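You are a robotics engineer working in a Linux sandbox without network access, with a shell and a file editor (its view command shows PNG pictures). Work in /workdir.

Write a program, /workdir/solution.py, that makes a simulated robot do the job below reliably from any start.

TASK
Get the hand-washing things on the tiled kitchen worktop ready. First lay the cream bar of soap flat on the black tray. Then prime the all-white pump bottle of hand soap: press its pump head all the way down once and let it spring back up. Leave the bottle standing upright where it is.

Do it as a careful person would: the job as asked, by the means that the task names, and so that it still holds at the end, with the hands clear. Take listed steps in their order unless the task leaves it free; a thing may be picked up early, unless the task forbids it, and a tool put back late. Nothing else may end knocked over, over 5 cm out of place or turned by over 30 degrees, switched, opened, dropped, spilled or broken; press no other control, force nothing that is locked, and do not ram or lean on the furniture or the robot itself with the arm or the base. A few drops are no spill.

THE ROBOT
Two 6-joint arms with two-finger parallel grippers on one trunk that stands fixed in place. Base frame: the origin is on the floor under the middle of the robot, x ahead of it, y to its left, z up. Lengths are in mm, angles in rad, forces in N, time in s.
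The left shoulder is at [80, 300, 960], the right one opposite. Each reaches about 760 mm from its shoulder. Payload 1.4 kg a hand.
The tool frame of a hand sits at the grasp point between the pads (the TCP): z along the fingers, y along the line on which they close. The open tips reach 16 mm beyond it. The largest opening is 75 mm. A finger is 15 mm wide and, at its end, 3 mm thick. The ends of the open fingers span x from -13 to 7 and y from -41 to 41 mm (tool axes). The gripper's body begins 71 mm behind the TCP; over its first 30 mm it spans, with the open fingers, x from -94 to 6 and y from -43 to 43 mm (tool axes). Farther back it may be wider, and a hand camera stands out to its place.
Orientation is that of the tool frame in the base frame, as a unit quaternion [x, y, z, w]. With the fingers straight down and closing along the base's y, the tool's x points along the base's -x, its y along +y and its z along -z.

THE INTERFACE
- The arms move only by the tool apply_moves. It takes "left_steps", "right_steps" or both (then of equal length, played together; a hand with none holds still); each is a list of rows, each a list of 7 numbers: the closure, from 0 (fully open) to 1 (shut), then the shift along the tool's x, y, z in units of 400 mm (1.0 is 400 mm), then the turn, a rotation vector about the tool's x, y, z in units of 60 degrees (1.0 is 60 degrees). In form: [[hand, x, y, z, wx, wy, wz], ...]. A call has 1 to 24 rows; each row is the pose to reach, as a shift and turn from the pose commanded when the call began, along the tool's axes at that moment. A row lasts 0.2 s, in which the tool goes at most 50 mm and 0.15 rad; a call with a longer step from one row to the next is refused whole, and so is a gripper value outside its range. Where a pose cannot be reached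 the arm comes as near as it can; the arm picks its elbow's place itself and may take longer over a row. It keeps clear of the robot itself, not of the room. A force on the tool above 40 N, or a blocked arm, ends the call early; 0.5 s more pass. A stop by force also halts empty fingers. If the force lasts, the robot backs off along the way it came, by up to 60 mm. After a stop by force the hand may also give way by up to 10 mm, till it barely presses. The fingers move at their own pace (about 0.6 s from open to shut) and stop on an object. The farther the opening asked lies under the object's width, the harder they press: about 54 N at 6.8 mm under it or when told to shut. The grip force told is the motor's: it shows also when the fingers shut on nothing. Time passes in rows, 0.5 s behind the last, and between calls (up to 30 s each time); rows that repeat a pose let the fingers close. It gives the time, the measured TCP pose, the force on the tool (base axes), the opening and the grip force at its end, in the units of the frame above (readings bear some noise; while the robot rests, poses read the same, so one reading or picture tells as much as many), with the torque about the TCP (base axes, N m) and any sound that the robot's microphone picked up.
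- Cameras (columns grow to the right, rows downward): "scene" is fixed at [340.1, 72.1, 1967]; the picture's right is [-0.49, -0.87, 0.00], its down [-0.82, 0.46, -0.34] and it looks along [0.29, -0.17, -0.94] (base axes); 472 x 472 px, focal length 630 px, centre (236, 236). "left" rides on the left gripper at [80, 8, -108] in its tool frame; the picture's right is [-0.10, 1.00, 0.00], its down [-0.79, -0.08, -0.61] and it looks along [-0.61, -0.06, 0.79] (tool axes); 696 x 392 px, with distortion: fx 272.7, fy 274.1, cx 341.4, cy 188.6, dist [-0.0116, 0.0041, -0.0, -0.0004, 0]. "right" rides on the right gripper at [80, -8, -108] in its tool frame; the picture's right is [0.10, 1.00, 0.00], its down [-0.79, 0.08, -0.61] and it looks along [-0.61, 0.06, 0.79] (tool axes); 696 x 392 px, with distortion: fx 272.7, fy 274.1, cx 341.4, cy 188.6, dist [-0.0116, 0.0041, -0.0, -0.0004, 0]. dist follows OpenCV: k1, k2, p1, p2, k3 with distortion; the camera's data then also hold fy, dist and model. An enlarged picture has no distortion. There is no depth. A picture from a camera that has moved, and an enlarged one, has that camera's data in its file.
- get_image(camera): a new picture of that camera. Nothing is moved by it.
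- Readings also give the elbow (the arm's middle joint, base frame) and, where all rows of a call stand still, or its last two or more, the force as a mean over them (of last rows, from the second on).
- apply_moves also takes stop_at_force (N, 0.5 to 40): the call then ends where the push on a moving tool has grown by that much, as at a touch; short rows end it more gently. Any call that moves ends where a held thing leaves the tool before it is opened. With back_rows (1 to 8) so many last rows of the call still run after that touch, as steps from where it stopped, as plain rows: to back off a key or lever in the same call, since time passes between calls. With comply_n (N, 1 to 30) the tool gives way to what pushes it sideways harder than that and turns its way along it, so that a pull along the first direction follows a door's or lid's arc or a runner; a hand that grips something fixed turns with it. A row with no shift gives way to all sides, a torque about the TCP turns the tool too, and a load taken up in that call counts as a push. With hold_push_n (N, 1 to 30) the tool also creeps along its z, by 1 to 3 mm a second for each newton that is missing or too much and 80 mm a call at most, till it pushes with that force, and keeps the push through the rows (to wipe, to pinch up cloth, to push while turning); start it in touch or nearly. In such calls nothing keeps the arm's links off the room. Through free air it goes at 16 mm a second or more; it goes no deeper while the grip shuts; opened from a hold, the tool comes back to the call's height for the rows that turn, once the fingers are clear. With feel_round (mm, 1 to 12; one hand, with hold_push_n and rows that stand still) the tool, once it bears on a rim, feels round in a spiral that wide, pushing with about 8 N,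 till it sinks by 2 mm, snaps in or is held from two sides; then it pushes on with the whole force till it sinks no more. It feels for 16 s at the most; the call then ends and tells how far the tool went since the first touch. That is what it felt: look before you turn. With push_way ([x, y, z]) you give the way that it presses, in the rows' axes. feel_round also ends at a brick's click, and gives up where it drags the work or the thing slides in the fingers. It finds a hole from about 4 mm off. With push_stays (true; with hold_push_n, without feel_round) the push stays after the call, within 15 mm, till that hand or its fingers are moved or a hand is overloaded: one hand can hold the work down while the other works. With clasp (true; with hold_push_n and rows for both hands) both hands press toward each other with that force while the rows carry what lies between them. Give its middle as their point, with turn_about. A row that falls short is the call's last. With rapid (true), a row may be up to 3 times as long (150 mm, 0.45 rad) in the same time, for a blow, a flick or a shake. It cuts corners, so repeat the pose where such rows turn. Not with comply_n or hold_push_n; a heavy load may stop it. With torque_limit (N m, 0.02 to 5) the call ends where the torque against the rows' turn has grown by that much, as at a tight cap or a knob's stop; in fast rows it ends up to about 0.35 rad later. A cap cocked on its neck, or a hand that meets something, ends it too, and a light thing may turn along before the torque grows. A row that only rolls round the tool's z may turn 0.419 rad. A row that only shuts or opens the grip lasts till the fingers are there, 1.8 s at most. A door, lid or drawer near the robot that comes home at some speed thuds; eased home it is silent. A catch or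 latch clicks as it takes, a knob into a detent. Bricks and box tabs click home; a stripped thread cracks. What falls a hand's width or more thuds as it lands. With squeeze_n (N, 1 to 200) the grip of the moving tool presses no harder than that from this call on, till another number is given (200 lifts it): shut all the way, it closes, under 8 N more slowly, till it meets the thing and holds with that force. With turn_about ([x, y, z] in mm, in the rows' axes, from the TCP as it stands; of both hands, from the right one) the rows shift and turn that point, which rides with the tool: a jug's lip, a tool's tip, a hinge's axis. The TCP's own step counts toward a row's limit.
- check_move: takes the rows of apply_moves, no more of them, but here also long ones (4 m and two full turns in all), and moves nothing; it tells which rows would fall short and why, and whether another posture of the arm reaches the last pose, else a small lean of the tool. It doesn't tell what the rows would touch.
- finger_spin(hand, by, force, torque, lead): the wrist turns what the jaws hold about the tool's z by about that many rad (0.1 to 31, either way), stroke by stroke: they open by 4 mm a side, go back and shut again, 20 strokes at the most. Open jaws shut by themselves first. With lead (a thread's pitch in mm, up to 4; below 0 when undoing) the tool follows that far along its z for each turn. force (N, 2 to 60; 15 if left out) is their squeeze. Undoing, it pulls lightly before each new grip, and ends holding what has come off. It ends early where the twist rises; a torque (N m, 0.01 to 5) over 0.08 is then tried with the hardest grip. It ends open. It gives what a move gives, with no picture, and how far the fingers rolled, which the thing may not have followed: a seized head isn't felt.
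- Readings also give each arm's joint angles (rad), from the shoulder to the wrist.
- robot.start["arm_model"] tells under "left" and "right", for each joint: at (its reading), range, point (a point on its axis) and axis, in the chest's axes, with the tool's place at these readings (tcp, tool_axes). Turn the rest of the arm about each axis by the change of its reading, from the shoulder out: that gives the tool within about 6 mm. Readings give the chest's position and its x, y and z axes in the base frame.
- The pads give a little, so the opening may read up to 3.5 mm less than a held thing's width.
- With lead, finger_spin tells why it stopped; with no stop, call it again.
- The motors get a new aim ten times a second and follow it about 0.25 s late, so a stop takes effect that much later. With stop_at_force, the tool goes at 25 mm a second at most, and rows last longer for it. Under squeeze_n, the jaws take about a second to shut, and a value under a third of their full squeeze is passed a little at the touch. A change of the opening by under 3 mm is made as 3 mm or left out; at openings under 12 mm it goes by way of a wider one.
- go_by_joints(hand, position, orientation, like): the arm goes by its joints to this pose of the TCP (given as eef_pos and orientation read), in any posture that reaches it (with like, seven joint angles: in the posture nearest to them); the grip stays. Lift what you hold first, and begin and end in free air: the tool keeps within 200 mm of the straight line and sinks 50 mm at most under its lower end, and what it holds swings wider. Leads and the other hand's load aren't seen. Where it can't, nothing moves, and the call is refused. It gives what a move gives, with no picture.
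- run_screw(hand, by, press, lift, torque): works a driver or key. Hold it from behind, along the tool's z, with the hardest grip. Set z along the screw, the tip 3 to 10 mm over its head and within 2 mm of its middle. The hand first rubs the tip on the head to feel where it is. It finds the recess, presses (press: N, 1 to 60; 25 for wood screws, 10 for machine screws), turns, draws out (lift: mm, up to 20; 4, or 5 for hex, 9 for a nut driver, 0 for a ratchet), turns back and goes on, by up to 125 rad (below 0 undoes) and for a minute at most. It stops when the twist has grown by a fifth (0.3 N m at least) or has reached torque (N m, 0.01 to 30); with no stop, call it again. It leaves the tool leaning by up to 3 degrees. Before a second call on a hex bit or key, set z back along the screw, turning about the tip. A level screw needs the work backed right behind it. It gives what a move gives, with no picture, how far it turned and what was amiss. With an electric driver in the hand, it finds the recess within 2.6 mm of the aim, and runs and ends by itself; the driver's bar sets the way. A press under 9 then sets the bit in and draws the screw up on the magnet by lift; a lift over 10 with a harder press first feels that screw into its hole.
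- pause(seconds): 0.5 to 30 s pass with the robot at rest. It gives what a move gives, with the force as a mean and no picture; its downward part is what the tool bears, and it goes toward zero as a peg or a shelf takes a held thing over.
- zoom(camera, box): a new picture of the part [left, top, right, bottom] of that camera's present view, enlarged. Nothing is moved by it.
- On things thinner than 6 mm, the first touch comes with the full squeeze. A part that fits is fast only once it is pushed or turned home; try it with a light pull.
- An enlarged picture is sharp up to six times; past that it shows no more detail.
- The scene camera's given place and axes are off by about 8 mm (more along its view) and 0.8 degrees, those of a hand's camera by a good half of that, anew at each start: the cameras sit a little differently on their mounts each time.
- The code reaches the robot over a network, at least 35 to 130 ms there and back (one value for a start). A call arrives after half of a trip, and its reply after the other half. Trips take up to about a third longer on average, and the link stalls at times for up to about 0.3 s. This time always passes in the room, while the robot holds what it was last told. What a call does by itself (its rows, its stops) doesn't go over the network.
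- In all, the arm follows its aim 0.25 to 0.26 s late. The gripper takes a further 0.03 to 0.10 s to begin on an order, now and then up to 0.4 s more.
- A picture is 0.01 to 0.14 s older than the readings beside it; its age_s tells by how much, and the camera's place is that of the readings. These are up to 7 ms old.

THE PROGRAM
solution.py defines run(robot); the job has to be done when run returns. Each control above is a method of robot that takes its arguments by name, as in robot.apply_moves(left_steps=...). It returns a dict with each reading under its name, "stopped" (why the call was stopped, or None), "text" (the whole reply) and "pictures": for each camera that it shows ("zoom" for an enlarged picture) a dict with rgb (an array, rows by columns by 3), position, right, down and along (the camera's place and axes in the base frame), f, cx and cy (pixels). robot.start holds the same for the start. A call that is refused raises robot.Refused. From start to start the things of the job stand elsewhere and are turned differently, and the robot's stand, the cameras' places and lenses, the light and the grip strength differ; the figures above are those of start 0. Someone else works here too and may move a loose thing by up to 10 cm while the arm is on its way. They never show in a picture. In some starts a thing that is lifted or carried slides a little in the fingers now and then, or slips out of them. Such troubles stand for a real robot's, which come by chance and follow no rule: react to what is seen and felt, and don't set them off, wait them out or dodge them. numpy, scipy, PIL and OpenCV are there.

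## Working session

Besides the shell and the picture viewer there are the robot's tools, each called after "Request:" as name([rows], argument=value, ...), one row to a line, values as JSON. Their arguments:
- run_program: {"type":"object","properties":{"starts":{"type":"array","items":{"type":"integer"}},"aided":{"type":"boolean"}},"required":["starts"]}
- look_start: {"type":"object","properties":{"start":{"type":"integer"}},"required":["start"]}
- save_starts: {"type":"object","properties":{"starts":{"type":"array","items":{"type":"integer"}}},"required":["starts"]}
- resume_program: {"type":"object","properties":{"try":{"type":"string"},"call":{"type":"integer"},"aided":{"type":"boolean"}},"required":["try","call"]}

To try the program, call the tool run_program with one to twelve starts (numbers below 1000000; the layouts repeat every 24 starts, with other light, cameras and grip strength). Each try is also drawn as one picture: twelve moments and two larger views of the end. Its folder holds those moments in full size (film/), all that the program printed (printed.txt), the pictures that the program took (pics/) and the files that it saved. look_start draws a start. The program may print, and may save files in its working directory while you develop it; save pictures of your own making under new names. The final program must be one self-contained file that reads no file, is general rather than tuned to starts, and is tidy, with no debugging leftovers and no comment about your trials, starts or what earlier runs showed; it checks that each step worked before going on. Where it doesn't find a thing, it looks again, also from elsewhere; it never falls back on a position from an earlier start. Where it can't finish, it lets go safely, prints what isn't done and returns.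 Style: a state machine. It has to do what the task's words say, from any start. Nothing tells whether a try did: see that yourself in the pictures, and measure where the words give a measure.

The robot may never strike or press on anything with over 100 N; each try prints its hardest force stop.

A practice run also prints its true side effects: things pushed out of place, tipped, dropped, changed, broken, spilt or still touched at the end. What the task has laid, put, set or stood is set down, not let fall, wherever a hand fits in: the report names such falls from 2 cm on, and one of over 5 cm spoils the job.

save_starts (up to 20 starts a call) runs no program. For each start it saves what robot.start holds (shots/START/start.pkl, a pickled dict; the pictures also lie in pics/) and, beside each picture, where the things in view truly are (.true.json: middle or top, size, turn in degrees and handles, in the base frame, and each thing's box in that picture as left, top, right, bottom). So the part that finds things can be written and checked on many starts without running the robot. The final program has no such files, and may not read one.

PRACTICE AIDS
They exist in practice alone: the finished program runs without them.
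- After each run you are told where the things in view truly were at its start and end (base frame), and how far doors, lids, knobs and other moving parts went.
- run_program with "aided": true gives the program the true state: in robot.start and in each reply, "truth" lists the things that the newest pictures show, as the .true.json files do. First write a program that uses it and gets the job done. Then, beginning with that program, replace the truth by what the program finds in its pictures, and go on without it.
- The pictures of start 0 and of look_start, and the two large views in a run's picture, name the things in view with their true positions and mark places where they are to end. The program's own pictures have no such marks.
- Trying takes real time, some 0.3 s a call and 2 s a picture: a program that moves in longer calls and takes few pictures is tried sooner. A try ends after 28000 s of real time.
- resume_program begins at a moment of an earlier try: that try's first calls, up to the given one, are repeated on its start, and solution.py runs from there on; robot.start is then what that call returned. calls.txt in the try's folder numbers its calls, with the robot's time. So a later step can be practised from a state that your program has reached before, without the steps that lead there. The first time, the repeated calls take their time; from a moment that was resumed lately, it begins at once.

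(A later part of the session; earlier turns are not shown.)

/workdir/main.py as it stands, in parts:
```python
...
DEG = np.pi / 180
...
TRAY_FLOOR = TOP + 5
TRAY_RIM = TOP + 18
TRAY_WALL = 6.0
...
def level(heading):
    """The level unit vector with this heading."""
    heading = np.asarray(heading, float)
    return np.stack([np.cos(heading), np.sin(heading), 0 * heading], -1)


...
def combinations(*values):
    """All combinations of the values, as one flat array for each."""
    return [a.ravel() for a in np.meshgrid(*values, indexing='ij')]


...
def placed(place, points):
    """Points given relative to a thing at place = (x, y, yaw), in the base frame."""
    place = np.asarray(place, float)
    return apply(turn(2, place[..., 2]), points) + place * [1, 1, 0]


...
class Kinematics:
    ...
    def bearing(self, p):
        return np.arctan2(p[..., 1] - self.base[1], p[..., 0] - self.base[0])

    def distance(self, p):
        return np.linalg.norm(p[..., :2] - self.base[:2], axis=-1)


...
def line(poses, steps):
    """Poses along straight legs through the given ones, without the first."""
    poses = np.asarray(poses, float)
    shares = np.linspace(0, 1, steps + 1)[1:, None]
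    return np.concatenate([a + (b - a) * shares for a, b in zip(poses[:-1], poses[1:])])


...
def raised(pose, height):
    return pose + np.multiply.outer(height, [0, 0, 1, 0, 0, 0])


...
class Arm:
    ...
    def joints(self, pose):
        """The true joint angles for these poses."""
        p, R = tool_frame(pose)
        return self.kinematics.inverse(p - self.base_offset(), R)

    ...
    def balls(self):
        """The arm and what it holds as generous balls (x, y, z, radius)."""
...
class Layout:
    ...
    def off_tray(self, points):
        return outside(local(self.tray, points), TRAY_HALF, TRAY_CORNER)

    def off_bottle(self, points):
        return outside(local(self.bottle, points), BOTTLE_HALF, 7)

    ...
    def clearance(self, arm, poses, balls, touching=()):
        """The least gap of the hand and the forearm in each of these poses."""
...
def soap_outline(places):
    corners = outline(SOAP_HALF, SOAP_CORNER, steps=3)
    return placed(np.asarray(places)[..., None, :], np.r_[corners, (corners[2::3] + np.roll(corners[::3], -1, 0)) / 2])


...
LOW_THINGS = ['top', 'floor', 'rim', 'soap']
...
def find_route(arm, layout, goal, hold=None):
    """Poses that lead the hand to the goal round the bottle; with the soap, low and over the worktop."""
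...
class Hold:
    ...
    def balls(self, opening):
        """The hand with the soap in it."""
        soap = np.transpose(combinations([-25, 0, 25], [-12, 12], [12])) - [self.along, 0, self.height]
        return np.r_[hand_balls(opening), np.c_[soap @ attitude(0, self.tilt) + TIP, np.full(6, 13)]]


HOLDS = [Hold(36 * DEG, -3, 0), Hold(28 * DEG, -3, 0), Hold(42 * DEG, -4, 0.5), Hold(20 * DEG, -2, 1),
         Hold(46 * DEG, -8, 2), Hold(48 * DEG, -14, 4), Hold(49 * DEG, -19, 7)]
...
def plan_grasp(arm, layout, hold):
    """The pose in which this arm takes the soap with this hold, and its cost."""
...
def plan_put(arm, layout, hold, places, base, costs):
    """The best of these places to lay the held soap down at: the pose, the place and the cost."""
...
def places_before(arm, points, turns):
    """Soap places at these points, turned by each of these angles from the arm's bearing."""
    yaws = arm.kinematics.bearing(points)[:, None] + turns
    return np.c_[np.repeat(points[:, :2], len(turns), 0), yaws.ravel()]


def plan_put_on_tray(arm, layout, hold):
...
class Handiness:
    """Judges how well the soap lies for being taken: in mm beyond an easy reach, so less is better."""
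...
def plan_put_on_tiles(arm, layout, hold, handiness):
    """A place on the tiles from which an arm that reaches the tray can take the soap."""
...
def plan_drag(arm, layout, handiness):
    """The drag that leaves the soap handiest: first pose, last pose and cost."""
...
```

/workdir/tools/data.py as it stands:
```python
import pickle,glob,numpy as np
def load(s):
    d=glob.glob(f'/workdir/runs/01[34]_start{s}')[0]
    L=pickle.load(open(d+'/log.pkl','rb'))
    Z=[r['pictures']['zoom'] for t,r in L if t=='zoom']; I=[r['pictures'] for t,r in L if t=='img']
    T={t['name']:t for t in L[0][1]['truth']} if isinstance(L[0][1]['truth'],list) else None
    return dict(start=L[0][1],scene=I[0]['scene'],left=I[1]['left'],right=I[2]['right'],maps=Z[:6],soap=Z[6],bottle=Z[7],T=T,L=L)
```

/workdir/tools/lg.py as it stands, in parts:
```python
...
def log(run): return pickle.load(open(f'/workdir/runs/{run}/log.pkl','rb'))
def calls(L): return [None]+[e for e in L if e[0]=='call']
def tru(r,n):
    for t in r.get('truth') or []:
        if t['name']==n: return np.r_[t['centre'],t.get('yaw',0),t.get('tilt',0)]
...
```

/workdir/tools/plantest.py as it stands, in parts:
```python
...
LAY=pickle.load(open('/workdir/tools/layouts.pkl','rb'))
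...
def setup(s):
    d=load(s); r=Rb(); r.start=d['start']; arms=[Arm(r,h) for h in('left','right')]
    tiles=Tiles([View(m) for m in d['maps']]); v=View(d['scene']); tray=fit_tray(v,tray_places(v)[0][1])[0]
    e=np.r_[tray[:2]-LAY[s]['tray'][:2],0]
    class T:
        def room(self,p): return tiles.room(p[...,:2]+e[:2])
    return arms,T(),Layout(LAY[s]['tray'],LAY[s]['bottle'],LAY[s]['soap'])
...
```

```bash
cd /workdir && cp solution_v1.py solution.py && for d in runs/071_*; do echo $d; grep '^M' $d/trace.txt | sort -s -k2,2 | cut -c1-200; done
```

```text
runs/071_start4817
M peak    last 25.0 mean [4.21, 1.31, 21.7] t 3.40 14 row 14  [ 772. -167.  958.  150.    1.]
M peak    last 25.0 mean [-4.26, 0.31, 19.6] t 3.40 14 row 14  [ 776. -164.  957.  146.    0.]
M settled last 18.6 mean [-0.94, -0.08, 17.85] t 3.70 13 row 13  [ 761. -167.  957.  151.    0.]
M settled last 18.6 mean [0.54, 0.06, 17.39] t 3.70 13 row 13  [ 761. -168.  957.  149.    0.]
M settled last 18.6 mean [-1.8, 0.11, 16.6] t 3.70 13 row 13  [ 762. -168.  957.  148.    0.]
M settled last 18.5 mean [0.28, -0.33, 17.04] t 3.70 13 row 13  [ 763. -169.  957.  146.    0.]
M step    last 18.5 mean [-1.85, -0.12, 17.32] t 2.80 9 row 9 ( [ 760. -167.  957.  152.    0.]
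M step    last 18.6 mean [1.95, 1.15, 17.18] t 2.90 9 row 9 ( [ 761. -168.  957.  150.    0.]
M step    last 18.6 mean [-3.08, -0.42, 16.11] t 2.90 9 row 9 ( [ 762. -168.  957.  148.    0.]
M step    last 18.7 mean [-3.31, -0.68, 15.85] t 2.90 9 row 9 ( [ 762. -169.  957.  147.    0.]
runs/071_start4822
M peak    last 25.0 mean [6.27, 0.38, 21.75] t 3.40 14 row 14  [ 807. -184.  958. -166.    3.]
M peak    last 25.0 mean [-1.05, -0.29, 21.22] t 3.50 14 row 14  [ 806. -185.  958. -167.    3.]
M settled last 17.0 mean [-3.49, -0.1, 16.34] t 3.70 13 row 13  [ 806. -185.  957. -166.    1.]
M settled last 17.0 mean [-0.25, 0.15, 17.92] t 3.80 13 row 13  [ 805. -185.  957. -166.    0.]
M settled last 17.0 mean [-2.63, -0.15, 16.08] t 3.70 13 row 13  [ 803. -185.  957. -166.    1.]
M settled last 17.0 mean [4.47, 1.26, 15.85] t 3.70 13 row 13  [ 804. -185.  957. -166.    0.]
M step    last 17.1 mean [-0.93, 0.62, 15.72] t 2.90 9 row 9 ( [ 804. -185.  957. -166.    1.]
M step    last 17.1 mean [-0.38, -0.22, 16.33] t 3.00 9 row 9 ( [ 803. -185.  957. -166.    1.]
M step    last 17.1 mean [-4.81, -0.8, 15.86] t 2.90 9 row 9 ( [ 804. -185.  957. -166.    0.]
M step    last 17.1 mean [-0.57, 0.88, 15.93] t 2.90 9 row 9 ( [ 804. -185.  957. -166.    1.]
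runs/071_start4823
M peak    last 25.0 mean [-1.17, -1.5, 21.29] t 3.40 14 row 14  [ 718. -137.  957.  -82.    0.]
M peak    last 25.0 mean [0.44, -0.51, 22.13] t 3.40 14 row 14  [ 718. -137.  957.  -82.    0.]
M settled last 21.0 mean [-2.14, -0.51, 18.95] t 3.70 13 row 13  [ 719. -138.  957.  -82.    0.]
M settled last 21.3 mean [4.09, 1.04, 19.84] t 3.60 13 row 13  [ 719. -138.  957.  -82.    0.]
M settled last 21.2 mean [0.55, 0.38, 20.08] t 3.70 13 row 13  [ 718. -138.  957.  -82.    0.]
M settled last 21.2 mean [-1.97, -0.68, 19.1] t 3.60 13 row 13  [ 718. -137.  957.  -82.    0.]
M step    last 21.3 mean [-0.81, 0.03, 19.76] t 2.90 9 row 9 ( [ 719. -138.  957.  -82.    0.]
M step    last 21.1 mean [-2.27, -0.77, 18.67] t 2.90 9 row 9 ( [ 720. -138.  957.  -82.    0.]
M step    last 21.2 mean [0.23, -0.68, 18.42] t 2.90 9 row 9 ( [ 719. -138.  957.  -82.    0.]
M step    last 21.2 mean [0.39, 0.11, 18.73] t 2.90 9 row 9 ( [ 718. -138.  957.  -82.    0.]
```

View /workdir/runs/068_start4818/film/07_177s.png

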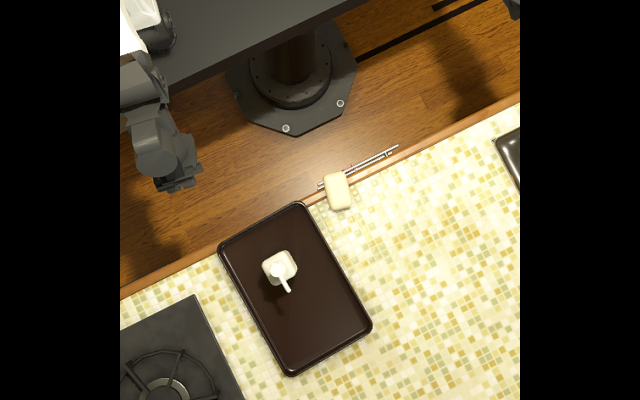

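```bash
cd /workdir && md5sum solution.py && sed -n 953,1075p solution.py
```

```text
1b10d2dc05515ddab8252da93242a4d8  solution.py
# ---------------------------------------------------------------- keeping clear

def both(a, b):
    """Signed distance from a solid bounded by two distances that stand square to each other."""
    return np.hypot(np.maximum(a, 0), np.maximum(b, 0)) + np.minimum(np.maximum(a, b), 0)


@dataclass
class Layout:
    """Where the things are, each as (x, y, yaw), and the height of what the soap lies on."""
    tray: np.ndarray
    bottle: np.ndarray
    soap: np.ndarray = None
    soap_base: float = TOP

    def off_tray(self, points):
        return outside(local(self.tray, points), TRAY_HALF, TRAY_CORNER)

    def off_bottle(self, points):
        return outside(local(self.bottle, points), BOTTLE_HALF, 7)

    def gap(self, points, touching=()):
        """How far these points are from all things but those named, less a margin for each."""
        z = points[..., 2]
        tray, axis = self.off_tray(points), np.linalg.norm(points[..., :2] - self.bottle[:2], axis=-1)
        gaps = {'top': both(FRONT - 20 - points[..., 0], z - TOP) - 1,
                'floor': both(tray, z - TRAY_FLOOR) - 1,
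                'rim': both(np.abs(tray + 3) - 3, z - TRAY_RIM) - 2,
                'bottle': both(self.off_bottle(points), z - TRAY_FLOOR - BOTTLE_HEIGHT - 10) - 10,
                'pump': both(axis - SPOUT - 4, np.abs(z - HEAD + 15) - 15) - 8}
        if self.soap is not None:
            gaps['soap'] = both(outside(local(self.soap, points), SOAP_HALF - 9, 1),
                                np.abs(z - self.soap_base - SOAP_HEIGHT / 2) - 3) - 9 - 4
        return np.min([gap for name, gap in gaps.items() if name not in touching], 0)

    def clearance(self, arm, poses, balls, touching=()):
        """The least gap of the hand and the forearm in each of these poses."""
        p, R, joints, _ = arm.kinematics.chain(arm.joints(poses))
        shares = np.linspace(0.4, 1, 4)[:, None]
        forearm = joints[..., 2:3, :] * (1 - shares) + joints[..., 3:4, :] * shares
        centres = np.concatenate([p[..., None, :] + balls[:, :3] @ transposed(R), forearm], -2) + arm.base_offset()
        return (self.gap(centres, touching) - np.r_[balls[:, 3], np.full(4, FOREARM_RADIUS)]).min(-1)


def soap_outline(places):
    corners = outline(SOAP_HALF, SOAP_CORNER, steps=3)
    return placed(np.asarray(places)[..., None, :], np.r_[corners, (corners[2::3] + np.roll(corners[::3], -1, 0)) / 2])


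def strain(arm, poses):
    """A cost for poses near the end of the arm's reach; infinite beyond it."""
    slack = arm.kinematics.slack(arm.joints(poses))
    return np.where(slack > 0.04, 14 * np.maximum(0.24 - slack, 0), np.inf)


def cheapest(costs, further, batch=100):
    """The index and total of the least cost, with further(indices) added to it; or (None, inf)."""
    order = np.argsort(costs)[:np.isfinite(costs).sum()]
    best, least = None, np.inf
    for first in range(0, len(order), batch):
        indices = order[first:first + batch]
        if costs[indices[0]] >= least:
            break
        totals = costs[indices] + further(indices)
        if totals.min() < least:
            best, least = indices[totals.argmin()], totals.min()
    return best, least


def crowding(clearance, wanted):
    return np.where(clearance >= 0, 3 * np.maximum(1 - clearance / wanted, 0), np.inf)


LOW_THINGS = ['top', 'floor', 'rim', 'soap']
SWINGS = np.radians([0, -4, 4])
DISTANCES = np.arange(780, 399, -20)


def withdrawn(arm, poses, distance, swing=0.0):
    """The poses drawn in toward the shoulder to at most this distance, and swung round it."""
    bearing = arm.kinematics.bearing(poses) + swing
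    points = np.minimum(arm.kinematics.distance(poses), distance)[..., None] * level(bearing)
    return poses_at(points + arm.kinematics.base * [1, 1, 0] + poses[..., :3] * UP,
                    poses[..., 3] + swing, poses[..., 4], poses[..., 5])


def way_out(arm, layout, poses, balls):
    """The gap to the bottle in the best lane by which the hand can be drawn in from each of these poses."""
    lanes = withdrawn(arm, poses[:, None, None], DISTANCES, SWINGS[:, None])
    return layout.clearance(arm, lanes, balls, LOW_THINGS).min(-1).max(-1)


def find_route(arm, layout, goal, hold=None):
    """Poses that lead the hand to the goal round the bottle; with the soap, low and over the worktop."""
    start, balls = arm.pose(), hand_balls(arm.opening) if hold is None else hold.balls(arm.opening)
    distance, rise, first, last = combinations(DISTANCES, [0] if hold else [0, 25, 60, 120], SWINGS, SWINGS)
    legs = [withdrawn(arm, raised(end, rise), limit, swing) for end, limit, swing in
            ((start, np.inf, first), (start, distance, first), (goal, distance, last), (goal, np.inf, last))]
    routes = np.stack(np.broadcast_arrays(start, *legs, goal), 1)
    least_gap = min(layout.clearance(arm, np.array([start, goal]), balls, LOW_THINGS).min(), 0) - 1

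    def further(k):
        poses = np.array([line(route, 14) for route in routes[k]])
        apart = np.min([np.linalg.norm(poses[..., :3] - end[:3], axis=-1) for end in (start, goal)], 0)
        beside = layout.clearance(arm, poses, balls, LOW_THINGS)
        gaps = beside if hold else layout.clearance(arm, poses, balls)
        costs = np.maximum(np.minimum(0.5 * apart, 15 if hold else 30) - gaps, 0).max(1)
        if hold:
            costs += np.clip(np.minimum(FRONT - poses[..., 0], layout.off_tray(poses) + 10), 0, 30).max(1)
        stretched = (arm.kinematics.slack(arm.joints(poses)) < 0) & (apart > 20)
        return np.where((beside < least_gap).any(1), np.inf, costs + 30 * stretched.any(1))

    best, _ = cheapest(np.linalg.norm(np.diff(routes[..., :3], axis=1), axis=-1).sum(1) / 100, further, 40)
    if best is None:
        raise Trouble(f'there is no way for the {arm.hand} arm')
    return routes[best, 1:]


# ---------------------------------------------------------------- planning the moves

LOOKOUT_BOXES = [[left, 0, left + 300, 170] for left in (60, 198, 336)]
```

```bash
cd /workdir && sed -n 466,508p solution.py; sed -n 1333,1426p solution.py; ls runs/068_start4818/pics | wc -l; awk '$2>160 && $2<260' runs/068_start4818/calls.txt | awk '{printf "%s:%s:%s ", $1,$2,substr($4,1,4)}'
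```

```text
def tile_tones(view):
    """The usual brightness and blueness of the tiles."""
    tones = view.tones[::4, ::4, :2].reshape(-1, 2)
    return np.median(tones[tones[:, 0] > np.percentile(tones[:, 0], 92) - 0.3], 0)


def soap_places(view):
    """Likely places of the soap: a bright, even patch, as yellow as most tiles and with a darker edge."""
    bright, usual = tile_tones(view)
    points = ground(2.0, TOP + SOAP_HEIGHT - 5)
    rows, columns = np.nonzero(view.shows(view.project(points)))
    points = points[rows.min():rows.max() + 1, columns.min():columns.max() + 1]
    tones, seen = view.plan(points)
    tones = blur(tones, 0.8)
    yaws = np.arange(0, 180, 15) * DEG
    scores = []
    for yaw in yaws:
        core, whole = (stencil(SOAP_HALF, SOAP_CORNER, yaw, 2.0, grow) for grow in (-4, 2))
        mean = mean_under(tones, core)
        spread = np.sqrt(np.maximum(mean_under(tones ** 2, core) - mean ** 2, 0))
        shade = np.minimum(mean[..., 0] - mean_under(tones[..., 0], whole - core), 0.17)
        odd = np.maximum(np.abs(mean[..., 1] - usual + 0.02) - 0.08, 0) + np.maximum(bright - 0.1 - mean[..., 0], 0) / 2
        scores.append(0.2 * (shade - odd - mean_under(1 - seen.astype(np.float32), core)) - spread @ [0.1, 1, 0.5])
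    return peaks(scores, points, yaws, 2, 50)


def fit_soap(view, guess, base, shift=5.0):
    """The soap's place near the guess, and a merit: a smooth top that, on tiles, darkens toward a clear outline."""
    pale = paleness(view)

    def merit(deep, inner, outer):
        if base == TRAY_FLOOR:
            return pale(np.minimum(deep, inner + 0.3)) * contrast(inner, outer) - 0.25
        shade = (deep - inner) @ [1, 1, 0]
        uneven = (3 * np.maximum(shade - 0.55, 0)) ** 2 + ((inner[:, 1] - np.median(inner[:, 1])) / 0.2) ** 2
        return 0.4 * contrast(inner, outer) + 0.6 * np.tanh(10 * shade) - np.tanh(uneven)

    offsets = np.outer([shift, shift, 0.15], [-1, 0, 1])
    place, _, merit = fit_outline(view, SOAP_SHAPE, np.r_[guess, base], merit, (5, 5, 0.1, 0), (*offsets, [0]))
    top = np.dstack(np.broadcast_arrays(np.arange(-29.0, 30)[:, None], np.arange(-16, 17), base + SOAP_HEIGHT - 2))
    tones, seen = view.plan(placed(place, top))
    return place, merit - 25 * np.abs(detail(tones[..., 1], seen, 1.2, 4)).sum() / max(seen.sum(), 1)

class Overhead:
    """The fixed camera over the worktop."""

    def __init__(self, robot):
        self.robot = robot
        self.correction = np.zeros(3)
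        self.given = View(robot.start['pictures']['scene'])

    def corrected(self, picture):
        view = View(picture)
        return view.moved(view.p + self.correction, view.R)

    def whole(self):
        return self.corrected(self.robot.get_image(camera='scene')['pictures']['scene'])

    def around(self, point, reach):
        """An enlarged view of all within this reach of the point."""
        half = reach * self.given.scale(point)
        middle = np.clip(self.given.project(point - self.correction), half, self.given.size - half)
        box = np.r_[middle - half, middle + half].tolist()
        return self.corrected(self.robot.zoom(camera='scene', box=box)['pictures']['zoom'])

    def sweep(self, shift=0.0):
        """Enlarged views that together cover the worktop before the robot."""
        return [self.around(np.array([x + shift, y + shift, TOP]), 160) for x in (620, 820) for y in (-270, -30, 210)]

    def closer(self, view, point, reach, balls=NO_BALLS):
        """The best view of a point that this view shows: an enlarged one, if it is from this camera."""
        return self.around(point, reach).behind(balls) if np.allclose(view.R, self.given.R) else view

    def find_distance(self, others):
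        """Correct the camera's place along its view by the size at which it sees the tray."""
        place = self.find_tray([self.whole(), *others])
        _, height, _ = fit_tray(self.around(np.r_[place[:2], TOP], 200), place, rise=15)
        self.correction += self.given.R[:, 2] * (height - TOP) / -self.given.R[2, 2]

    def find_tray(self, views, balls=NO_BALLS):
        for view in views:
            place, _, merit = max((fit_tray(view, guess) for _, guess in tray_places(view)), key=lambda fit: fit[2])
            if merit > 0.4:
                return fit_tray(self.closer(view, np.r_[place[:2], TOP + 40], 190, balls), place)[0]
        raise NotInSight('the tray is not in sight')

    def find_bottle(self, views, tray, balls):
        for view in views:
            fits = []
            for _, guess in bottle_places(self.closer(view, np.r_[tray[:2], TOP + 60], 240, balls), tray):
                near = self.closer(view, np.r_[guess[:2], TOP + 90], 90, balls)
                place, merit = fit_bottle(near, tray, guess)
                if share_in_sight(near, BOTTLE_SHAPE, place, TRAY_FLOOR) > 0.35:
                    fits.append((merit, place))
            merit, place = max(fits, key=lambda fit: fit[0], default=(0, None))
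            if merit > 0.66:
                return place
        raise NotInSight('no upright bottle is in sight')

    def find_things(self, others=(), balls=NO_BALLS):
        """The tray's and the bottle's places, from above, where these balls hide a part, or in other views."""
        views = [self.whole().behind(balls), *others]
        tray = self.find_tray(views, balls)
        return tray, self.find_bottle(views, tray, balls)

    def confirms(self, layout, balls):
        """Whether the tray and the bottle are still in their places, as far as they can be seen."""
        view = self.around(np.r_[layout.tray[:2], TOP + 40], 190).behind(balls)
        tray, _, merit = fit_tray(view, layout.tray)
        if merit < 0.4 or shift(tray, layout.tray) > MOVED:
            return False
        share = share_in_sight(view, BOTTLE_SHAPE, layout.bottle, TRAY_FLOOR)
        bottle, merit = fit_bottle(view, layout.tray, layout.bottle)
        return share < 0.25 or merit > 0.5 and shift(bottle, layout.bottle, 0) < MOVED

    def find_soap(self, layout, tiles, views, guesses=()):
        """The soap's place and the height of what it lies on, or None."""
        def base(place):
            return TRAY_FLOOR if layout.off_tray(place) < 0 else TOP

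        def possible(place, view):
            lies = layout.off_tray(place) < 10 or tiles.room(place[None])[0] > 0
            return lies and layout.off_bottle(place) > 20 and view.scale(np.r_[place[:2], TOP]) > 0.8

        bottle = np.array([[*layout.bottle[:2], TRAY_FLOOR + z, 34] for z in range(20, 161, 20)])
        found = [(score, place, view) for view in views for score, place in soap_places(view) if possible(place, view)]
        found = sorted(found, key=lambda f: -f[0])[:6] + [(0, guess, views[0].behind(bottle)) for guess in guesses]
        fits = [(*fit_soap(view, place, base(place)), view) for _, place, view in found]
        fits = [(place, merit, view) for place, merit, view in fits if merit > 0.2 and possible(place, view)]
        for place, _, view in sorted(fits, key=lambda fit: -fit[1])[:2]:
            view = self.closer(view, np.r_[place[:2], TOP + 12], 80, bottle)
            place, merit = fit_soap(view, place, base(place), shift=3)
            share = share_in_sight(view, SOAP_SHAPE, place, base(place))
            if merit > 0.42 + 0.2 * (1 - share) and share > 0.4 and possible(place, view):
                return place, base(place)
        return None

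414
121:161.2:appl 122:163.7:appl 123:163.8:zoom 124:166.8:appl 125:166.9:zoom 126:169.8:appl 127:171.5:paus 128:173.5:appl 129:176.4:appl 130:177.2:go_b 131:177.4:get_ 132:178.0:zoom 133:178.2:zoom 134:178.6:zoom 135:178.9:zoom 136:179.2:zoom 137:179.4:zoom 138:179.9:zoom 139:180.1:zoom 140:180.2:zoom 141:180.3:zoom 142:180.5:zoom 143:180.6:zoom 144:182.2:zoom 145:182.3:zoom 146:182.5:zoom 147:182.6:zoom 148:182.7:zoom 149:182.9:zoom 150:184.4:zoom 151:184.6:zoom 152:184.7:zoom 153:184.8:zoom 154:184.9:zoom 155:185.1:zoom 156:187.9:appl 157:188.0:get_ 158:188.5:zoom 159:188.6:zoom 160:188.8:zoom 161:191.2:appl 162:191.3:get_ 163:191.8:zoom 164:191.9:zoom 165:192.1:zoom 166:196.3:appl 167:197.2:go_b 168:200.0:appl 169:200.1:get_ 170:200.6:zoom 171:200.8:zoom 172:200.9:zoom 173:203.8:appl 174:203.9:get_ 175:204.4:zoom 176:204.5:zoom 177:204.7:zoom 178:209.3:appl 179:210.2:go_b 180:210.3:get_ 181:210.9:zoom 182:211.1:zoom 183:211.5:zoom 184:211.8:zoom 185:212.1:zoom 186:212.4:zoom 187:212.9:zoom 188:213.1:zoom 189:213.2:zoom 190:213.3:zoom 191:213.5:zoom 192:213.6:zoom 193:215.4:zoom 194:215.5:zoom 195:215.7:zoom 196:215.8:zoom 197:215.9:zoom 198:216.1:zoom 199:221.2:zoom 200:221.4:zoom 201:221.5:zoom 202:221.7:zoom 203:221.8:zoom 204:221.9:zoom 205:224.8:appl 206:224.9:get_ 207:225.4:zoom 208:225.5:zoom 209:225.7:zoom 210:228.1:appl 211:228.2:get_ 212:228.7:zoom 213:228.9:zoom 214:229.0:zoom 215:233.2:appl 216:234.1:go_b 217:236.9:appl 218:237.1:get_ 219:237.6:zoom 220:237.7:zoom 221:237.8:zoom 222:240.7:appl 223:240.8:get_ 224:241.3:zoom 225:241.5:zoom 226:241.6:zoom 227:246.3:appl 228:247.1:go_b 229:247.2:get_ 230:247.9:zoom 231:248.1:zoom 232:248.5:zoom 233:248.9:zoom 234:249.2:zoom 235:249.5:zoom 236:249.9:zoom 237:250.1:zoom 238:250.2:zoom 239:250.3:zoom 240:250.5:zoom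 241:250.6:zoom 242:252.4:zoom 243:252.5:zoom 244:252.7:zoom 245:252.8:zoom 246:252.9:zoom 247:253.1:zoom 
```

```bash
cd /workdir && sed -n 1096,1236p solution.py; echo ------; cat tools/puttest.py; echo -----; cat tools/lay.py | head -40
```

```text
@dataclass
class Hold:
    """How the soap is held: the fingers' tilt, and their tips' place along it and above its underside."""
    tilt: float
    along: float
    cost: float
    height: float = 5.0

    def poses(self, places, base, skew=0.0, lean=0.0):
        """The poses that hold the soap at these places; their yaw points away from the arm."""
        tips = placed(places, np.array([self.along, 0, self.height])) + np.multiply.outer(base, UP)
        return poses_at(tips, places[..., 2] + skew, self.tilt + lean)

    def balls(self, opening):
        """The hand with the soap in it."""
        soap = np.transpose(combinations([-25, 0, 25], [-12, 12], [12])) - [self.along, 0, self.height]
        return np.r_[hand_balls(opening), np.c_[soap @ attitude(0, self.tilt) + TIP, np.full(6, 13)]]


HOLDS = [Hold(36 * DEG, -3, 0), Hold(28 * DEG, -3, 0), Hold(42 * DEG, -4, 0.5), Hold(20 * DEG, -2, 1),
         Hold(46 * DEG, -8, 2), Hold(48 * DEG, -14, 4), Hold(49 * DEG, -19, 7)]


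def drawn_back(poses, distance):
    """The poses drawn back along the fingers."""
    back = -distance * tool_frame(poses)[1][..., 2]
    return poses + np.concatenate([back, 0 * back], -1)


def plan_grasp(arm, layout, hold):
    """The pose in which this arm takes the soap with this hold, and its cost."""
    bearing = arm.kinematics.bearing(layout.soap)
    skew, rise = combinations(np.radians([0, -6, 6, -12, 12]), [0, 3, 6, 10, 14])
    place = np.r_[layout.soap[:2], bearing + half_turns(layout.soap[2] - bearing)]
    poses = hold.poses(np.tile(place, (len(skew), 1)), layout.soap_base + rise, skew)
    balls = hand_balls(OPENING)

    def further(k):
        gaps = [layout.clearance(arm, drawn_back(poses[k], back), balls, ['soap']) for back in (0, 20, 50)]
        lane = way_out(arm, layout, raised(poses[k], 30), hold.balls(OPENING))
        return crowding(np.min(gaps, 0), 1) + crowding(lane, 8)

    costs = hold.cost + (skew / (7 * DEG)) ** 2 + rise + strain(arm, poses)
    on_rim = np.ptp(np.sign(layout.off_tray(soap_outline(place)) + 3)) > 0
    best, cost = cheapest(np.where(on_rim | (rise <= 3), costs, np.inf), further)
    return (None if best is None else poses[best]), cost


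def plan_put(arm, layout, hold, places, base, costs):
    """The best of these places to lay the held soap down at: the pose, the place and the cost."""
    options = [(0, 0), (0, 3), (4, 0), (4, 4), (7, 5), (9, 9)]
    lean, rise = np.repeat(options, len(places), 0).T
    places, costs = np.tile(places, (len(options), 1)), np.tile(costs, len(options))
    poses = hold.poses(places, base + rise, lean=lean * DEG)
    opening = 2 * SOAP_HALF[1] + LEEWAY - 1

    def further(k):
        gaps = [layout.clearance(arm, moved, hand_balls(opening), ['soap', 'floor'])
                for moved in (poses[k], raised(poses[k], 30), drawn_back(poses[k], 50))]
        costs = crowding(np.min(gaps, 0), 3)
        free = np.isfinite(costs)
        costs[free] += crowding(way_out(arm, layout, raised(poses[k][free], 30), hold.balls(opening)), 8)
        return costs

    best, cost = cheapest(costs + 0.7 * lean + 0.5 * rise + strain(arm, raised(poses, 10)), further)
    return (None, None, cost) if best is None else (poses[best], places[best], cost)


def places_before(arm, points, turns):
    """Soap places at these points, turned by each of these angles from the arm's bearing."""
    yaws = arm.kinematics.bearing(points)[:, None] + turns
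    return np.c_[np.repeat(points[:, :2], len(turns), 0), yaws.ravel()]


def plan_put_on_tray(arm, layout, hold):
    points = placed(layout.tray, np.transpose(combinations(np.arange(-117, 118, 6), np.arange(-66, 67, 4), [0])))
    places = places_before(arm, points[arm.kinematics.distance(points) < 750], np.arange(-40, 41, 10) * DEG)
    edges = soap_outline(places)
    inside = -layout.off_tray(edges).max(-1, initial=-np.inf) - TRAY_WALL
    apart = layout.off_bottle(edges).min(-1, initial=np.inf)
    costs = np.maximum(20 - inside, 0) ** 2 / 25 + np.maximum(40 - apart, 0) ** 2 / 130
    costs += np.linalg.norm(places[:, :2] - layout.soap[:2], axis=1) / 200
    usable = (inside > 2) & (apart > 6)
    return plan_put(arm, layout, hold, places[usable], TRAY_FLOOR, costs[usable])


class Handiness:
    """Judges how well the soap lies for being taken: in mm beyond an easy reach, so less is better."""
    TURNS = np.arange(0, 91, 5) * DEG

    def __init__(self, arms, layout, tiles):
        self.arms, self.layout, self.tiles = arms, layout, tiles
        tray_costs = [min(hold.cost + plan_put_on_tray(arm, layout, hold)[2] for hold in HOLDS[2::2]) for arm in arms]
        if not np.isfinite(min(tray_costs)):
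            raise OutOfReach('no place on the tray is within reach')
        self.placers = [arm for arm, cost in zip(arms, tray_costs) if cost <= min(tray_costs) + 6]
        kinematics, distances = arms[0].kinematics, np.arange(350, 760, 2.0)
        turns, distance = np.meshgrid(self.TURNS, distances, indexing='ij')
        places = np.dstack([kinematics.base[0] + distance, kinematics.base[1] + 0 * distance, turns])
        slack = kinematics.slack(kinematics.inverse(*tool_frame(HOLDS[4].poses(places, TOP))))
        self.reach = np.where(slack > 0.1, distance, distances[0]).max(1)

    def overreach(self, arm, places):
        """How far the soap lies beyond where this arm takes it easily, turned as it is."""
        turned = np.abs(half_turns(places[..., 2] - arm.kinematics.bearing(places)))
        return arm.kinematics.distance(places) - np.interp(turned, self.TURNS, self.reach)

    def hindrance(self, arm, places):
        """How much the tray is in the way of the hand, which lies low on the arm's side of the soap."""
        hand = places - 110 * level(arm.kinematics.bearing(places))
        return np.clip(70 - self.layout.off_tray(hand), 0, 60) * np.clip(self.overreach(arm, places) / 80, 0.2, 1)

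    def room(self, places):
        """How far the soap lies from the tray and from the ends of the tiles."""
        edges = soap_outline(places)
        return np.minimum(self.tiles.room(edges), self.layout.off_tray(edges)).min(-1)

    def __call__(self, places, arms):
        costs = [np.maximum(self.overreach(arm, places), -35) + self.hindrance(arm, places)
                 + 12 * (arm not in self.placers) for arm in arms]
        beside_tray = self.layout.off_tray(soap_outline(places)).min(-1)
        return np.min(costs, 0) + np.maximum(25 - beside_tray, 0)


def plan_put_on_tiles(arm, layout, hold, handiness):
    """A place on the tiles from which an arm that reaches the tray can take the soap."""
    points = np.transpose(combinations(np.arange(FRONT + 30, 700, 10), np.arange(-330, 330, 10), [0]))
    places = places_before(arm, points, np.arange(-60, 61, 10) * DEG)
    room = handiness.room(places)
    places, room = places[room > 8], room[room > 8]
    costs = (handiness(places, handiness.placers) + 35) / 5 + np.maximum(25 - room, 0) / 5
    costs += np.linalg.norm(places[:, :2] - layout.soap[:2], axis=1) / 200
    return plan_put(arm, layout, hold, places, TOP, costs)


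DRAG_FORCE = 4.5
DRAG_FRICTION = 1.3
DRAG_LENGTHS = np.arange(20, 161, 10.0)


------
from plantest import *
for s in range(24):
    arms,tiles,L=setup(s); o=f'{s} byaw {((L.bottle[2]-L.tray[2])/DEG+45)%90-45:.0f}'
    for a in arms:
        r=[(h.cost+c,h,p,pl) for h in HOLDS for p,pl,c in [plan_put_on_tray(a,L,h)]]; c,h,p,pl=min(r,key=lambda x:x[0])
        if p is not None:
            e=soap_outline(pl); o+=f' | {a.hand[0]} {c:.1f} t{h.tilt/DEG:.0f}->{p[4]/DEG:.0f} z{p[2]:.0f} in {-L.off_tray(e).max()-6:.0f} ap {L.off_bottle(e).min():.0f} sl {a.kinematics.slack(a.joints(p)):.2f}'
    print(o)
-----
import sys; sys.path[:0]=['/workdir','/workdir/tools']
from data import *
import pickle
out=[]
for s in range(24):
    d=load(s);T=d['T'];so=T['bar of soap'];tr=T['lacquer tray'];b=T.get('hand soap bottle',dict(centre=T['hand soap pump']['handles'][0],yaw=0));p=T['hand soap pump']
    out.append(dict(soap=np.r_[so['centre'][:2],np.radians(so['yaw'])],tray=np.r_[tr['centre'][:2],np.radians(tr['yaw'])],bottle=np.r_[b['centre'][:2],np.radians(b['yaw'])],spout=np.array(p['centre'][:2])-p['handles'][0][:2]))
    c=np.array(so['centre'][:2]);txt=''
    for sy in(300,-300):
        v=c-[60,sy];txt+=' r%3d mis%4d'%(np.hypot(*v),(so['yaw']-np.degrees(np.arctan2(v[1],v[0]))+90)%180-90)
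    print(s,'soap %d %d %d'%(*c,so['yaw']),txt,'| tray %d %d %d'%(*tr['centre'][:2],tr['yaw']),'| b %d %d'%tuple(b['centre'][:2]))
pickle.dump(out,open('/workdir/tools/layouts.pkl','wb'))
```

```bash
cd /workdir && cat tools/plantest.py; cat tools/lg.py; python3 - <<'EOF'
import pickle
L=pickle.load(open('/workdir/tools/layouts.pkl','rb')); print(type(L),len(L)); 
k=list(L)[0] if isinstance(L,dict) else 0
print(k,L[k])
EOF
```

```text
import sys,time,pickle; sys.path[:0]=['/workdir','/workdir/tools']
from main import *; from data import *; from mont import *
np.set_printoptions(precision=0,suppress=True,linewidth=200)
LAY=pickle.load(open('/workdir/tools/layouts.pkl','rb'))
class Rb: pass
D=np.array([1,1,1/DEG]); P6=np.array([1,1,1,1/DEG,1/DEG,1/DEG])
def setup(s):
    d=load(s); r=Rb(); r.start=d['start']; arms=[Arm(r,h) for h in('left','right')]
    tiles=Tiles([View(m) for m in d['maps']]); v=View(d['scene']); tray=fit_tray(v,tray_places(v)[0][1])[0]
    e=np.r_[tray[:2]-LAY[s]['tray'][:2],0]
    class T:
        def room(self,p): return tiles.room(p[...,:2]+e[:2])
    return arms,T(),Layout(LAY[s]['tray'],LAY[s]['bottle'],LAY[s]['soap'])
if __name__=='__main__':
  for s in map(int,sys.argv[1:]) if sys.argv[1:] else range(24):
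    arms,tiles,L=setup(s); t=time.time(); out=f'{s}: '
    for it in range(9):
        try: H=Handiness(arms,L,tiles)
        except Trouble as e: out+=str(e); break
        if it==0: out+='placers '+''.join(a.hand[0] for a in H.placers)+' room %.0f '%H.room(L.soap)
        G=[(c,a,h,p) for a in arms for h in HOLDS for p,c in [plan_grasp(a,L,h)] if p is not None]
        F=sorted([(c+c2,c,a.hand,h,pp,pl) for c,a,h,p in G if a in H.placers for pp,pl,c2 in [plan_put_on_tray(a,L,h)] if pp is not None],key=lambda x:x[0])
        if F:
            c,c1,hand,h,pp,pl=F[0]; out+=f'| {hand[0]} tray {c1:.1f}+{c-c1:.1f} t{h.tilt/DEG:.0f}->{pp[4]/DEG:.0f} z{pp[2]:.0f}'; break
        if G:
            c,a,h,p=min(G,key=lambda x:x[0]); pp,pl,c2=plan_put_on_tiles(a,L,h,H)
            if pp is not None: out+=f'| {a.hand[0]} relay {c:.1f}+{c2:.1f} {pl*D}'; L.soap=pl; continue
        f,l,c,a=min([(*plan_drag(a,L,H),a) for a in arms],key=lambda x:x[2])
        if f is None: out+='| no push'; break
        n=np.linalg.norm((l-f)[:2]); h0=H(L.soap,arms); L.soap=L.soap+np.r_[(l-f)[:2]*0.95,0]
        out+=f'| {a.hand[0]} drag t{f[4]/DEG:.0f} {n:.0f}mm {h0:.0f}->{H(L.soap,arms):.0f} '
    print(out,'%.1fs'%(time.time()-t))
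  print(H.reach)
import sys,pickle,glob; sys.path[:0]=['/workdir','/workdir/tools']
from main import *; from mont import *
np.set_printoptions(precision=1,suppress=True,linewidth=220)
P6=np.array([1,1,1,1/DEG,1/DEG,1/DEG])
def log(run): return pickle.load(open(f'/workdir/runs/{run}/log.pkl','rb'))
def calls(L): return [None]+[e for e in L if e[0]=='call']
def tru(r,n):
    for t in r.get('truth') or []:
        if t['name']==n: return np.r_[t['centre'],t.get('yaw',0),t.get('tilt',0)]
def rgb(C,n): return list(C[n][3]['pictures'].values())[0]['rgb']
<class 'list'> 24
0 {'soap': array([654.        ,  75.        ,  -0.97738438]), 'tray': array([ 729.        , -204.        ,    1.50098316]), 'bottle': array([ 7.32000000e+02, -1.54000000e+02, -5.23598776e-02]), 'spout': array([ 0., -8.])}
```

```bash
cd /workdir && cat > tools/edge.py <<'EOF'
from plantest import *
import main
from multiprocessing import Pool
def carry(a,L,h,p,pp):
    lifted=raised(p,TRAY_RIM+h.height+15-p[2]); q,o=a.q,a.opening
    a.q,a.opening=a.joints(lifted),48
    try: R=find_route(a,L,np.r_[pp[:2],lifted[2],pp[3:]],h)
    except Trouble: a.q,a.opening=q,o; return 'NO WAY',999
    P=line([lifted,*R],40); C=P[:,:3]-h.along*level(P[:,3])
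    ds=np.r_[0,np.linalg.norm(np.diff(C[:,:2],axis=0),axis=1)]
    off=L.off_tray(C)>-10
    gap=L.clearance(a,P,h.balls(48),LOW_THINGS).min()
    a.q,a.opening=q,o
    near=ds[off&(C[:,0]<545)].sum()
    return 'len %.0f minx %.0f near %.0f gap %.0f'%(ds.sum(),C[off,0].min(initial=999),near,gap),near
def one(s):
    arms,tiles,L=setup(s); out=f'{s}: '; tot=0; t=time.time()
    for it in range(9):
        try: H=Handiness(arms,L,tiles)
        except Trouble as e: out+=str(e); break
        G=[(c,a,h,p) for a in arms for h in HOLDS for p,c in [plan_grasp(a,L,h)] if p is not None]
        F=sorted([(c+c2,a,h,p,pp,pl) for c,a,h,p in G if a in H.placers for pp,pl,c2 in [plan_put_on_tray(a,L,h)] if pp is not None],key=lambda x:x[0])
        if F:
            c,a,h,p,pp,pl=F[0]; txt,n=carry(a,L,h,p,pp); e=soap_outline(pl); tot+=n
            out+=f'| {a.hand[0]} tray c{c:.1f} {L.soap[:2]}->{pl[:2]} in {-L.off_tray(e).max()-6:.0f} ap {L.off_bottle(e).min():.0f} z{pp[2]:.0f} {txt}'; break
        G=sorted([(c+c2,a,h,p,pp,pl) for c,a,h,p in G for pp,pl,c2 in [plan_put_on_tiles(a,L,h,H)] if pp is not None],key=lambda x:x[0])
        if G:
            c,a,h,p,pp,pl=G[0]; txt,n=carry(a,L,h,p,pp); tot+=n; out+=f'| {a.hand[0]} relay {txt.split(" gap")[0].split(" ",2)[-1]}'; L.soap=pl; continue
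        f,l,c,a=min([(*plan_drag(a,L,H),a) for a in arms],key=lambda x:x[2])
        if f is None: out+='| no drag'; break
        L.soap=L.soap+np.r_[(l-f)[:2]*0.95,0]; out+='| drag'
    return out,tot
if __name__=='__main__':
    with Pool(6) as p: R=p.map(one,range(24))
    for o,t in R: print(o)
    print('total near',sum(t for o,t in R))
EOF
nproc; cd tools && time OMP_NUM_THREADS=1 python3 edge.py
```

```text
2
0: | l relay minx 590 near 0| r tray c2.2 [590.  10.]->[ 688. -300.] in 19 ap 98 z890 len 351 minx 581 near 0 gap 24
1: | l relay minx 548 near 0| r tray c12.4 [560.  60.]->[701. -49.] in 12 ap 59 z890 len 178 minx 560 near 0 gap 9
2: | r tray c10.6 [627.  86.]->[ 647. -156.] in 21 ap 100 z890 len 243 minx 627 near 0 gap 42
3: | l relay minx 580 near 0| r tray c1.3 [580.  30.]->[ 636. -117.] in 20 ap 93 z890 len 157 minx 580 near 0 gap 40
4: | r tray c9.0 [648.  49.]->[619. -95.] in 20 ap 100 z890 len 147 minx 630 near 0 gap 42
5: | l tray c5.9 [551. 111.]->[ 547. -151.] in 17 ap 96 z890 len 262 minx 548 near 0 gap 60
6: | drag| l relay minx 570 near 0| r tray c9.1 [570.  60.]->[ 707. -228.] in 17 ap 71 z890 len 669 minx 431 near 361 gap 11
7: | l tray c8.2 [662. 118.]->[669. -13.] in 17 ap 84 z890 len 132 minx 662 near 0 gap 73
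8: | drag| drag| l tray c6.4 [562. 145.]->[ 535. -154.] in 17 ap 78 z890 len 300 minx 543 near 30 gap 68
9: | drag| r tray c6.5 [619.  13.]->[ 608. -292.] in 20 ap 40 z890 len 433 minx 519 near 142 gap 10
10: | drag| l relay minx 580 near 0| r tray c2.4 [580.  30.]->[ 661. -349.] in 22 ap 56 z890 len 511 minx 521 near 139 gap 9
11: | l relay minx 590 near 0| r tray c1.4 [590.  30.]->[ 591. -158.] in 20 ap 43 z890 len 188 minx 590 near 0 gap 31
12: | drag| r tray c2.3 [534.  54.]->[ 680. -248.] in 21 ap 66 z890 len 509 minx 517 near 141 gap 11
13: | drag| l tray c27.3 [591. 151.]->[588. -67.] in 6 ap 8 z890 len 219 minx 579 near 0 gap -3
14: | drag| drag| r tray c4.7 [548.  54.]->[619. -51.] in 20 ap 79 z890 len 128 minx 547 near 0 gap 37
15: | l relay minx 580 near 0| r tray c6.4 [580.  30.]->[ 722. -221.] in 18 ap 48 z890 len 327 minx 578 near 0 gap 10
16: | l relay minx 580 near 0| r tray c3.5 [580.   0.]->[ 703. -284.] in 20 ap 40 z890 len 333 minx 580 near 0 gap 12
17: | l relay minx 577 near 0| r tray c25.9 [590.  10.]->[ 694. -195.] in 10 ap 8 z890 len 256 minx 589 near 0 gap -3
18: | l relay minx 600 near 0| r tray c20.8 [600. -70.]->[ 557. -228.] in 12 ap 8 z890 len 168 minx 552 near 0 gap -3
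19: | l relay minx 570 near 0| r tray c6.4 [570. 130.]->[ 710. -153.] in 20 ap 66 z890 len 630 minx 453 near 310 gap 16
20: | drag| r tray c9.0 [560. 138.]->[620.   0.] in 22 ap 74 z890 len 148 minx 563 near 0 gap 63
21: | l relay minx 570 near 0| r tray c8.4 [570.  60.]->[ 696. -149.] in 17 ap 76 z890 len 244 minx 570 near 0 gap 21
22: | l relay minx 580 near 0| r tray c20.0 [580.  40.]->[ 743. -120.] in 10 ap 30 z895 len 229 minx 580 near 0 gap 19
23: | drag| r tray c1.2 [568.  28.]->[ 589. -110.] in 20 ap 66 z890 len 140 minx 568 near 0 gap 55
total near 1123.4921054410006
real	1m0.880s
user	1m51.400s
sys	0m4.317s
```

```bash
cd /workdir/tools && cat > sides.py <<'EOF'
from plantest import *
import main
from multiprocessing import Pool
def put_side(arm,layout,hold,side):
    points = placed(layout.tray, np.transpose(combinations(np.arange(-117, 118, 6), np.arange(-66, 67, 4), [0])))
    places = places_before(arm, points[arm.kinematics.distance(points) < 750], np.arange(-40, 41, 10) * DEG)
    edges = soap_outline(places)
    inside = -layout.off_tray(edges).max(-1, initial=-np.inf) - TRAY_WALL
    apart = layout.off_bottle(edges).min(-1, initial=np.inf)
    costs = np.maximum(20 - inside, 0) ** 2 / 25 + np.maximum(40 - apart, 0) ** 2 / 130
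    usable = (inside > 2) & (apart > 6) & ((arm.kinematics.bearing(places)-arm.kinematics.bearing(layout.bottle))*side>0)
    return plan_put(arm, layout, hold, places[usable], TRAY_FLOOR, costs[usable])
def one(s):
    arms,tiles,L=setup(s); o=f'{s} tray {L.tray*D} bottle {L.bottle[:2]}'
    for a in arms:
        for side in (1,-1):
            r=[(h.cost+c,h,p,pl) for h in HOLDS[::2] for p,pl,c in [put_side(a,L,h,side)]]; c,h,p,pl=min(r,key=lambda x:x[0])
            if p is not None:
                e=soap_outline(pl); o+=f' | {a.hand[0]}{side:+d} {c:.0f} {pl[:2]} in {-L.off_tray(e).max()-6:.0f} ap {L.off_bottle(e).min():.0f} z{p[2]:.0f}'
    return o
if __name__=='__main__':
    with Pool(2) as p:
        for o in p.map(one,[s for s in range(24) if LAY[s]['bottle'][0]<690]): print(o)
EOF
OMP_NUM_THREADS=1 python3 sides.py
python3 - <<'EOF'
import sys; sys.path[:0]=['/workdir','/workdir/tools']
from lg import *
import json
# where the soap was when it slipped, and where it came to rest (earlier aided runs)
for d in sorted(glob.glob('/workdir/runs/0[56]*')):
    try: L=pickle.load(open(d+'/log.pkl','rb'))
    except Exception: continue
    st=[e for e in L if e[0]=='start'][0][1]; C=calls(L)
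    for n in range(1,len(C)):
        r=C[n][3]
        if 'left the tool' in (r.get('stopped') or ''):
            h='left' if 'left_steps' in C[n][2] else 'right'
            after=next((tru(C[m][3],'bar of soap') for m in range(n+1,min(n+9,len(C))) if tru(C[m][3],'bar of soap') is not None),None)
            p=np.array(r[h+'_eef_pos'])
            if after is not None: print(d[14:],h[0],p,after[[0,1,2,4]],'d',(after[:2]-p[:2]))
EOF
```

```text
2 tray [ 636. -260.  -77.] bottle [ 647. -309.] | l+1 16 [ 576. -185.] in 15 ap 75 z895 | r+1 0 [ 587. -182.] in 22 ap 81 z890 | r-1 21 [ 615. -373.] in 10 ap 6 z890
3 tray [ 655. -214.  -99.] bottle [ 647. -263.] | l+1 16 [ 628. -116.] in 12 ap 83 z890 | r+1 0 [ 635. -147.] in 24 ap 65 z890 | r-1 20 [ 593. -311.] in 10 ap 7 z890
4 tray [ 637. -198.  -61.] bottle [ 662. -242.] | l+1 5 [ 555. -144.] in 18 ap 79 z890 | l-1 5 [ 551. -146.] in 16 ap 79 z890 | r+1 0 [ 594. -157.] in 36 ap 44 z890 | r-1 22 [ 648. -312.] in 9 ap 10 z890
6 tray [ 630. -183.  175.] bottle [ 580. -178.] | l+1 27 [ 536. -121.] in 7 ap 6 z890 | l-1 33 [ 527. -228.] in 5 ap 19 z899 | r+1 20 [ 542. -121.] in 12 ap 7 z890 | r-1 9 [ 701. -231.] in 13 ap 67 z890
8 tray [ 623. -199.  -55.] bottle [ 652. -240.] | l+1 4 [ 549. -145.] in 17 ap 74 z890 | l-1 4 [ 535. -154.] in 17 ap 78 z890 | r+1 0 [ 555. -148.] in 23 ap 66 z890 | r-1 20 [ 649. -309.] in 12 ap 9 z890
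9 tray [ 644. -248.   88.] bottle [ 645. -198.] | r+1 21 [ 602. -141.] in 9 ap 10 z890 | r-1 0 [ 635. -341.] in 23 ap 91 z890
10 tray [ 672. -284.  111.] bottle [ 654. -237.] | r+1 22 [ 591. -202.] in 9 ap 10 z890 | r-1 0 [ 663. -355.] in 20 ap 66 z890
11 tray [ 636. -213.   -6.] bottle [ 686. -219.] | l-1 7 [ 553. -166.] in 17 ap 74 z890 | r+1 0 [ 555. -211.] in 25 ap 68 z890 | r-1 0 [ 551. -250.] in 20 ap 70 z890
12 tray [ 685. -177.  114.] bottle [ 665. -131.] | l-1 28 [ 594. -116.] in 11 ap 10 z895 | r+1 20 [604. -98.] in 12 ap 9 z890 | r-1 0 [ 683. -247.] in 25 ap 65 z890
13 tray [ 687. -121. -180.] bottle [ 637. -121.] | l+1 26 [594. -63.] in 9 ap 12 z890 | l-1 35 [ 588. -171.] in 5 ap 13 z899 | r+1 20 [594. -67.] in 13 ap 7 z890 | r-1 21 [ 594. -175.] in 12 ap 8 z890
18 tray [ 653. -277. -177.] bottle [ 603. -280.] | r+1 20 [ 557. -228.] in 12 ap 8 z890 | r-1 20 [ 563. -336.] in 12 ap 8 z890
19 tray [659. -89. 153.] bottle [615. -67.] | l+1 20 [601.   1.] in 12 ap 9 z890 | l-1 21 [550. -98.] in 11 ap 10 z893 | r+1 24 [597.   8.] in 5 ap 18 z890 | r-1 5 [ 710. -153.] in 20 ap 66 z890
21 tray [ 633. -220. -155.] bottle [ 588. -241.] | l-1 26 [ 520. -226.] in 13 ap 8 z895 | r+1 8 [ 690. -151.] in 17 ap 71 z890 | r-1 20 [ 572. -308.] in 12 ap 8 z890
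058_start2407 l [652.4 116.4 924.1] [661. 116. 892.   0.] d [ 8.6 -0.4]
058_start2410 l [611.8 -20.8 951.4] [643. -20. 892.   0.] d [31.2  0.8]
058_start2410 r [582.3 -18.3 939.2] [593. -19. 892.   0.] d [10.7 -0.7]
060_start2418 r [554.6 -69.7 939.6] [579. -88. 892.   0.] d [ 24.4 -18.3]
065_start2439 l [564.2  21.2 949.3] [563.  27. 892.   0.] d [-1.2  5.8]
065_start2439 l [564.1  21.7 952. ] [566.  28. 892.   0.] d [1.9 6.3]
065_start2440 r [ 611.7 -120.9  941.3] [ 612. -100.  902.   14.] d [ 0.3 20.9]
065_start2440 r [ 619.2 -152.3  944.3] [ 614. -123.  902.   15.] d [-5.2 29.3]
065_start2440 r [ 627.8 -201.8  942.3] [ 624. -181.  904.   20.] d [-3.8 20.8]
065_start2441 l [550.1 112.7 939.7] [553.  98. 892.   0.] d [  2.9 -14.7]
065_start2441 r [527.1  76.  935.1] [547.  84. 893.   1.] d [19.9  8. ]
065_start2446 l [624.2  85.1 933.9] [632.  82. 892.   0.] d [ 7.8 -3.1]
065_start2446 r [608.5  -1.1 953.7] [605.  22. 892.   0.] d [-3.5 23.1]
```

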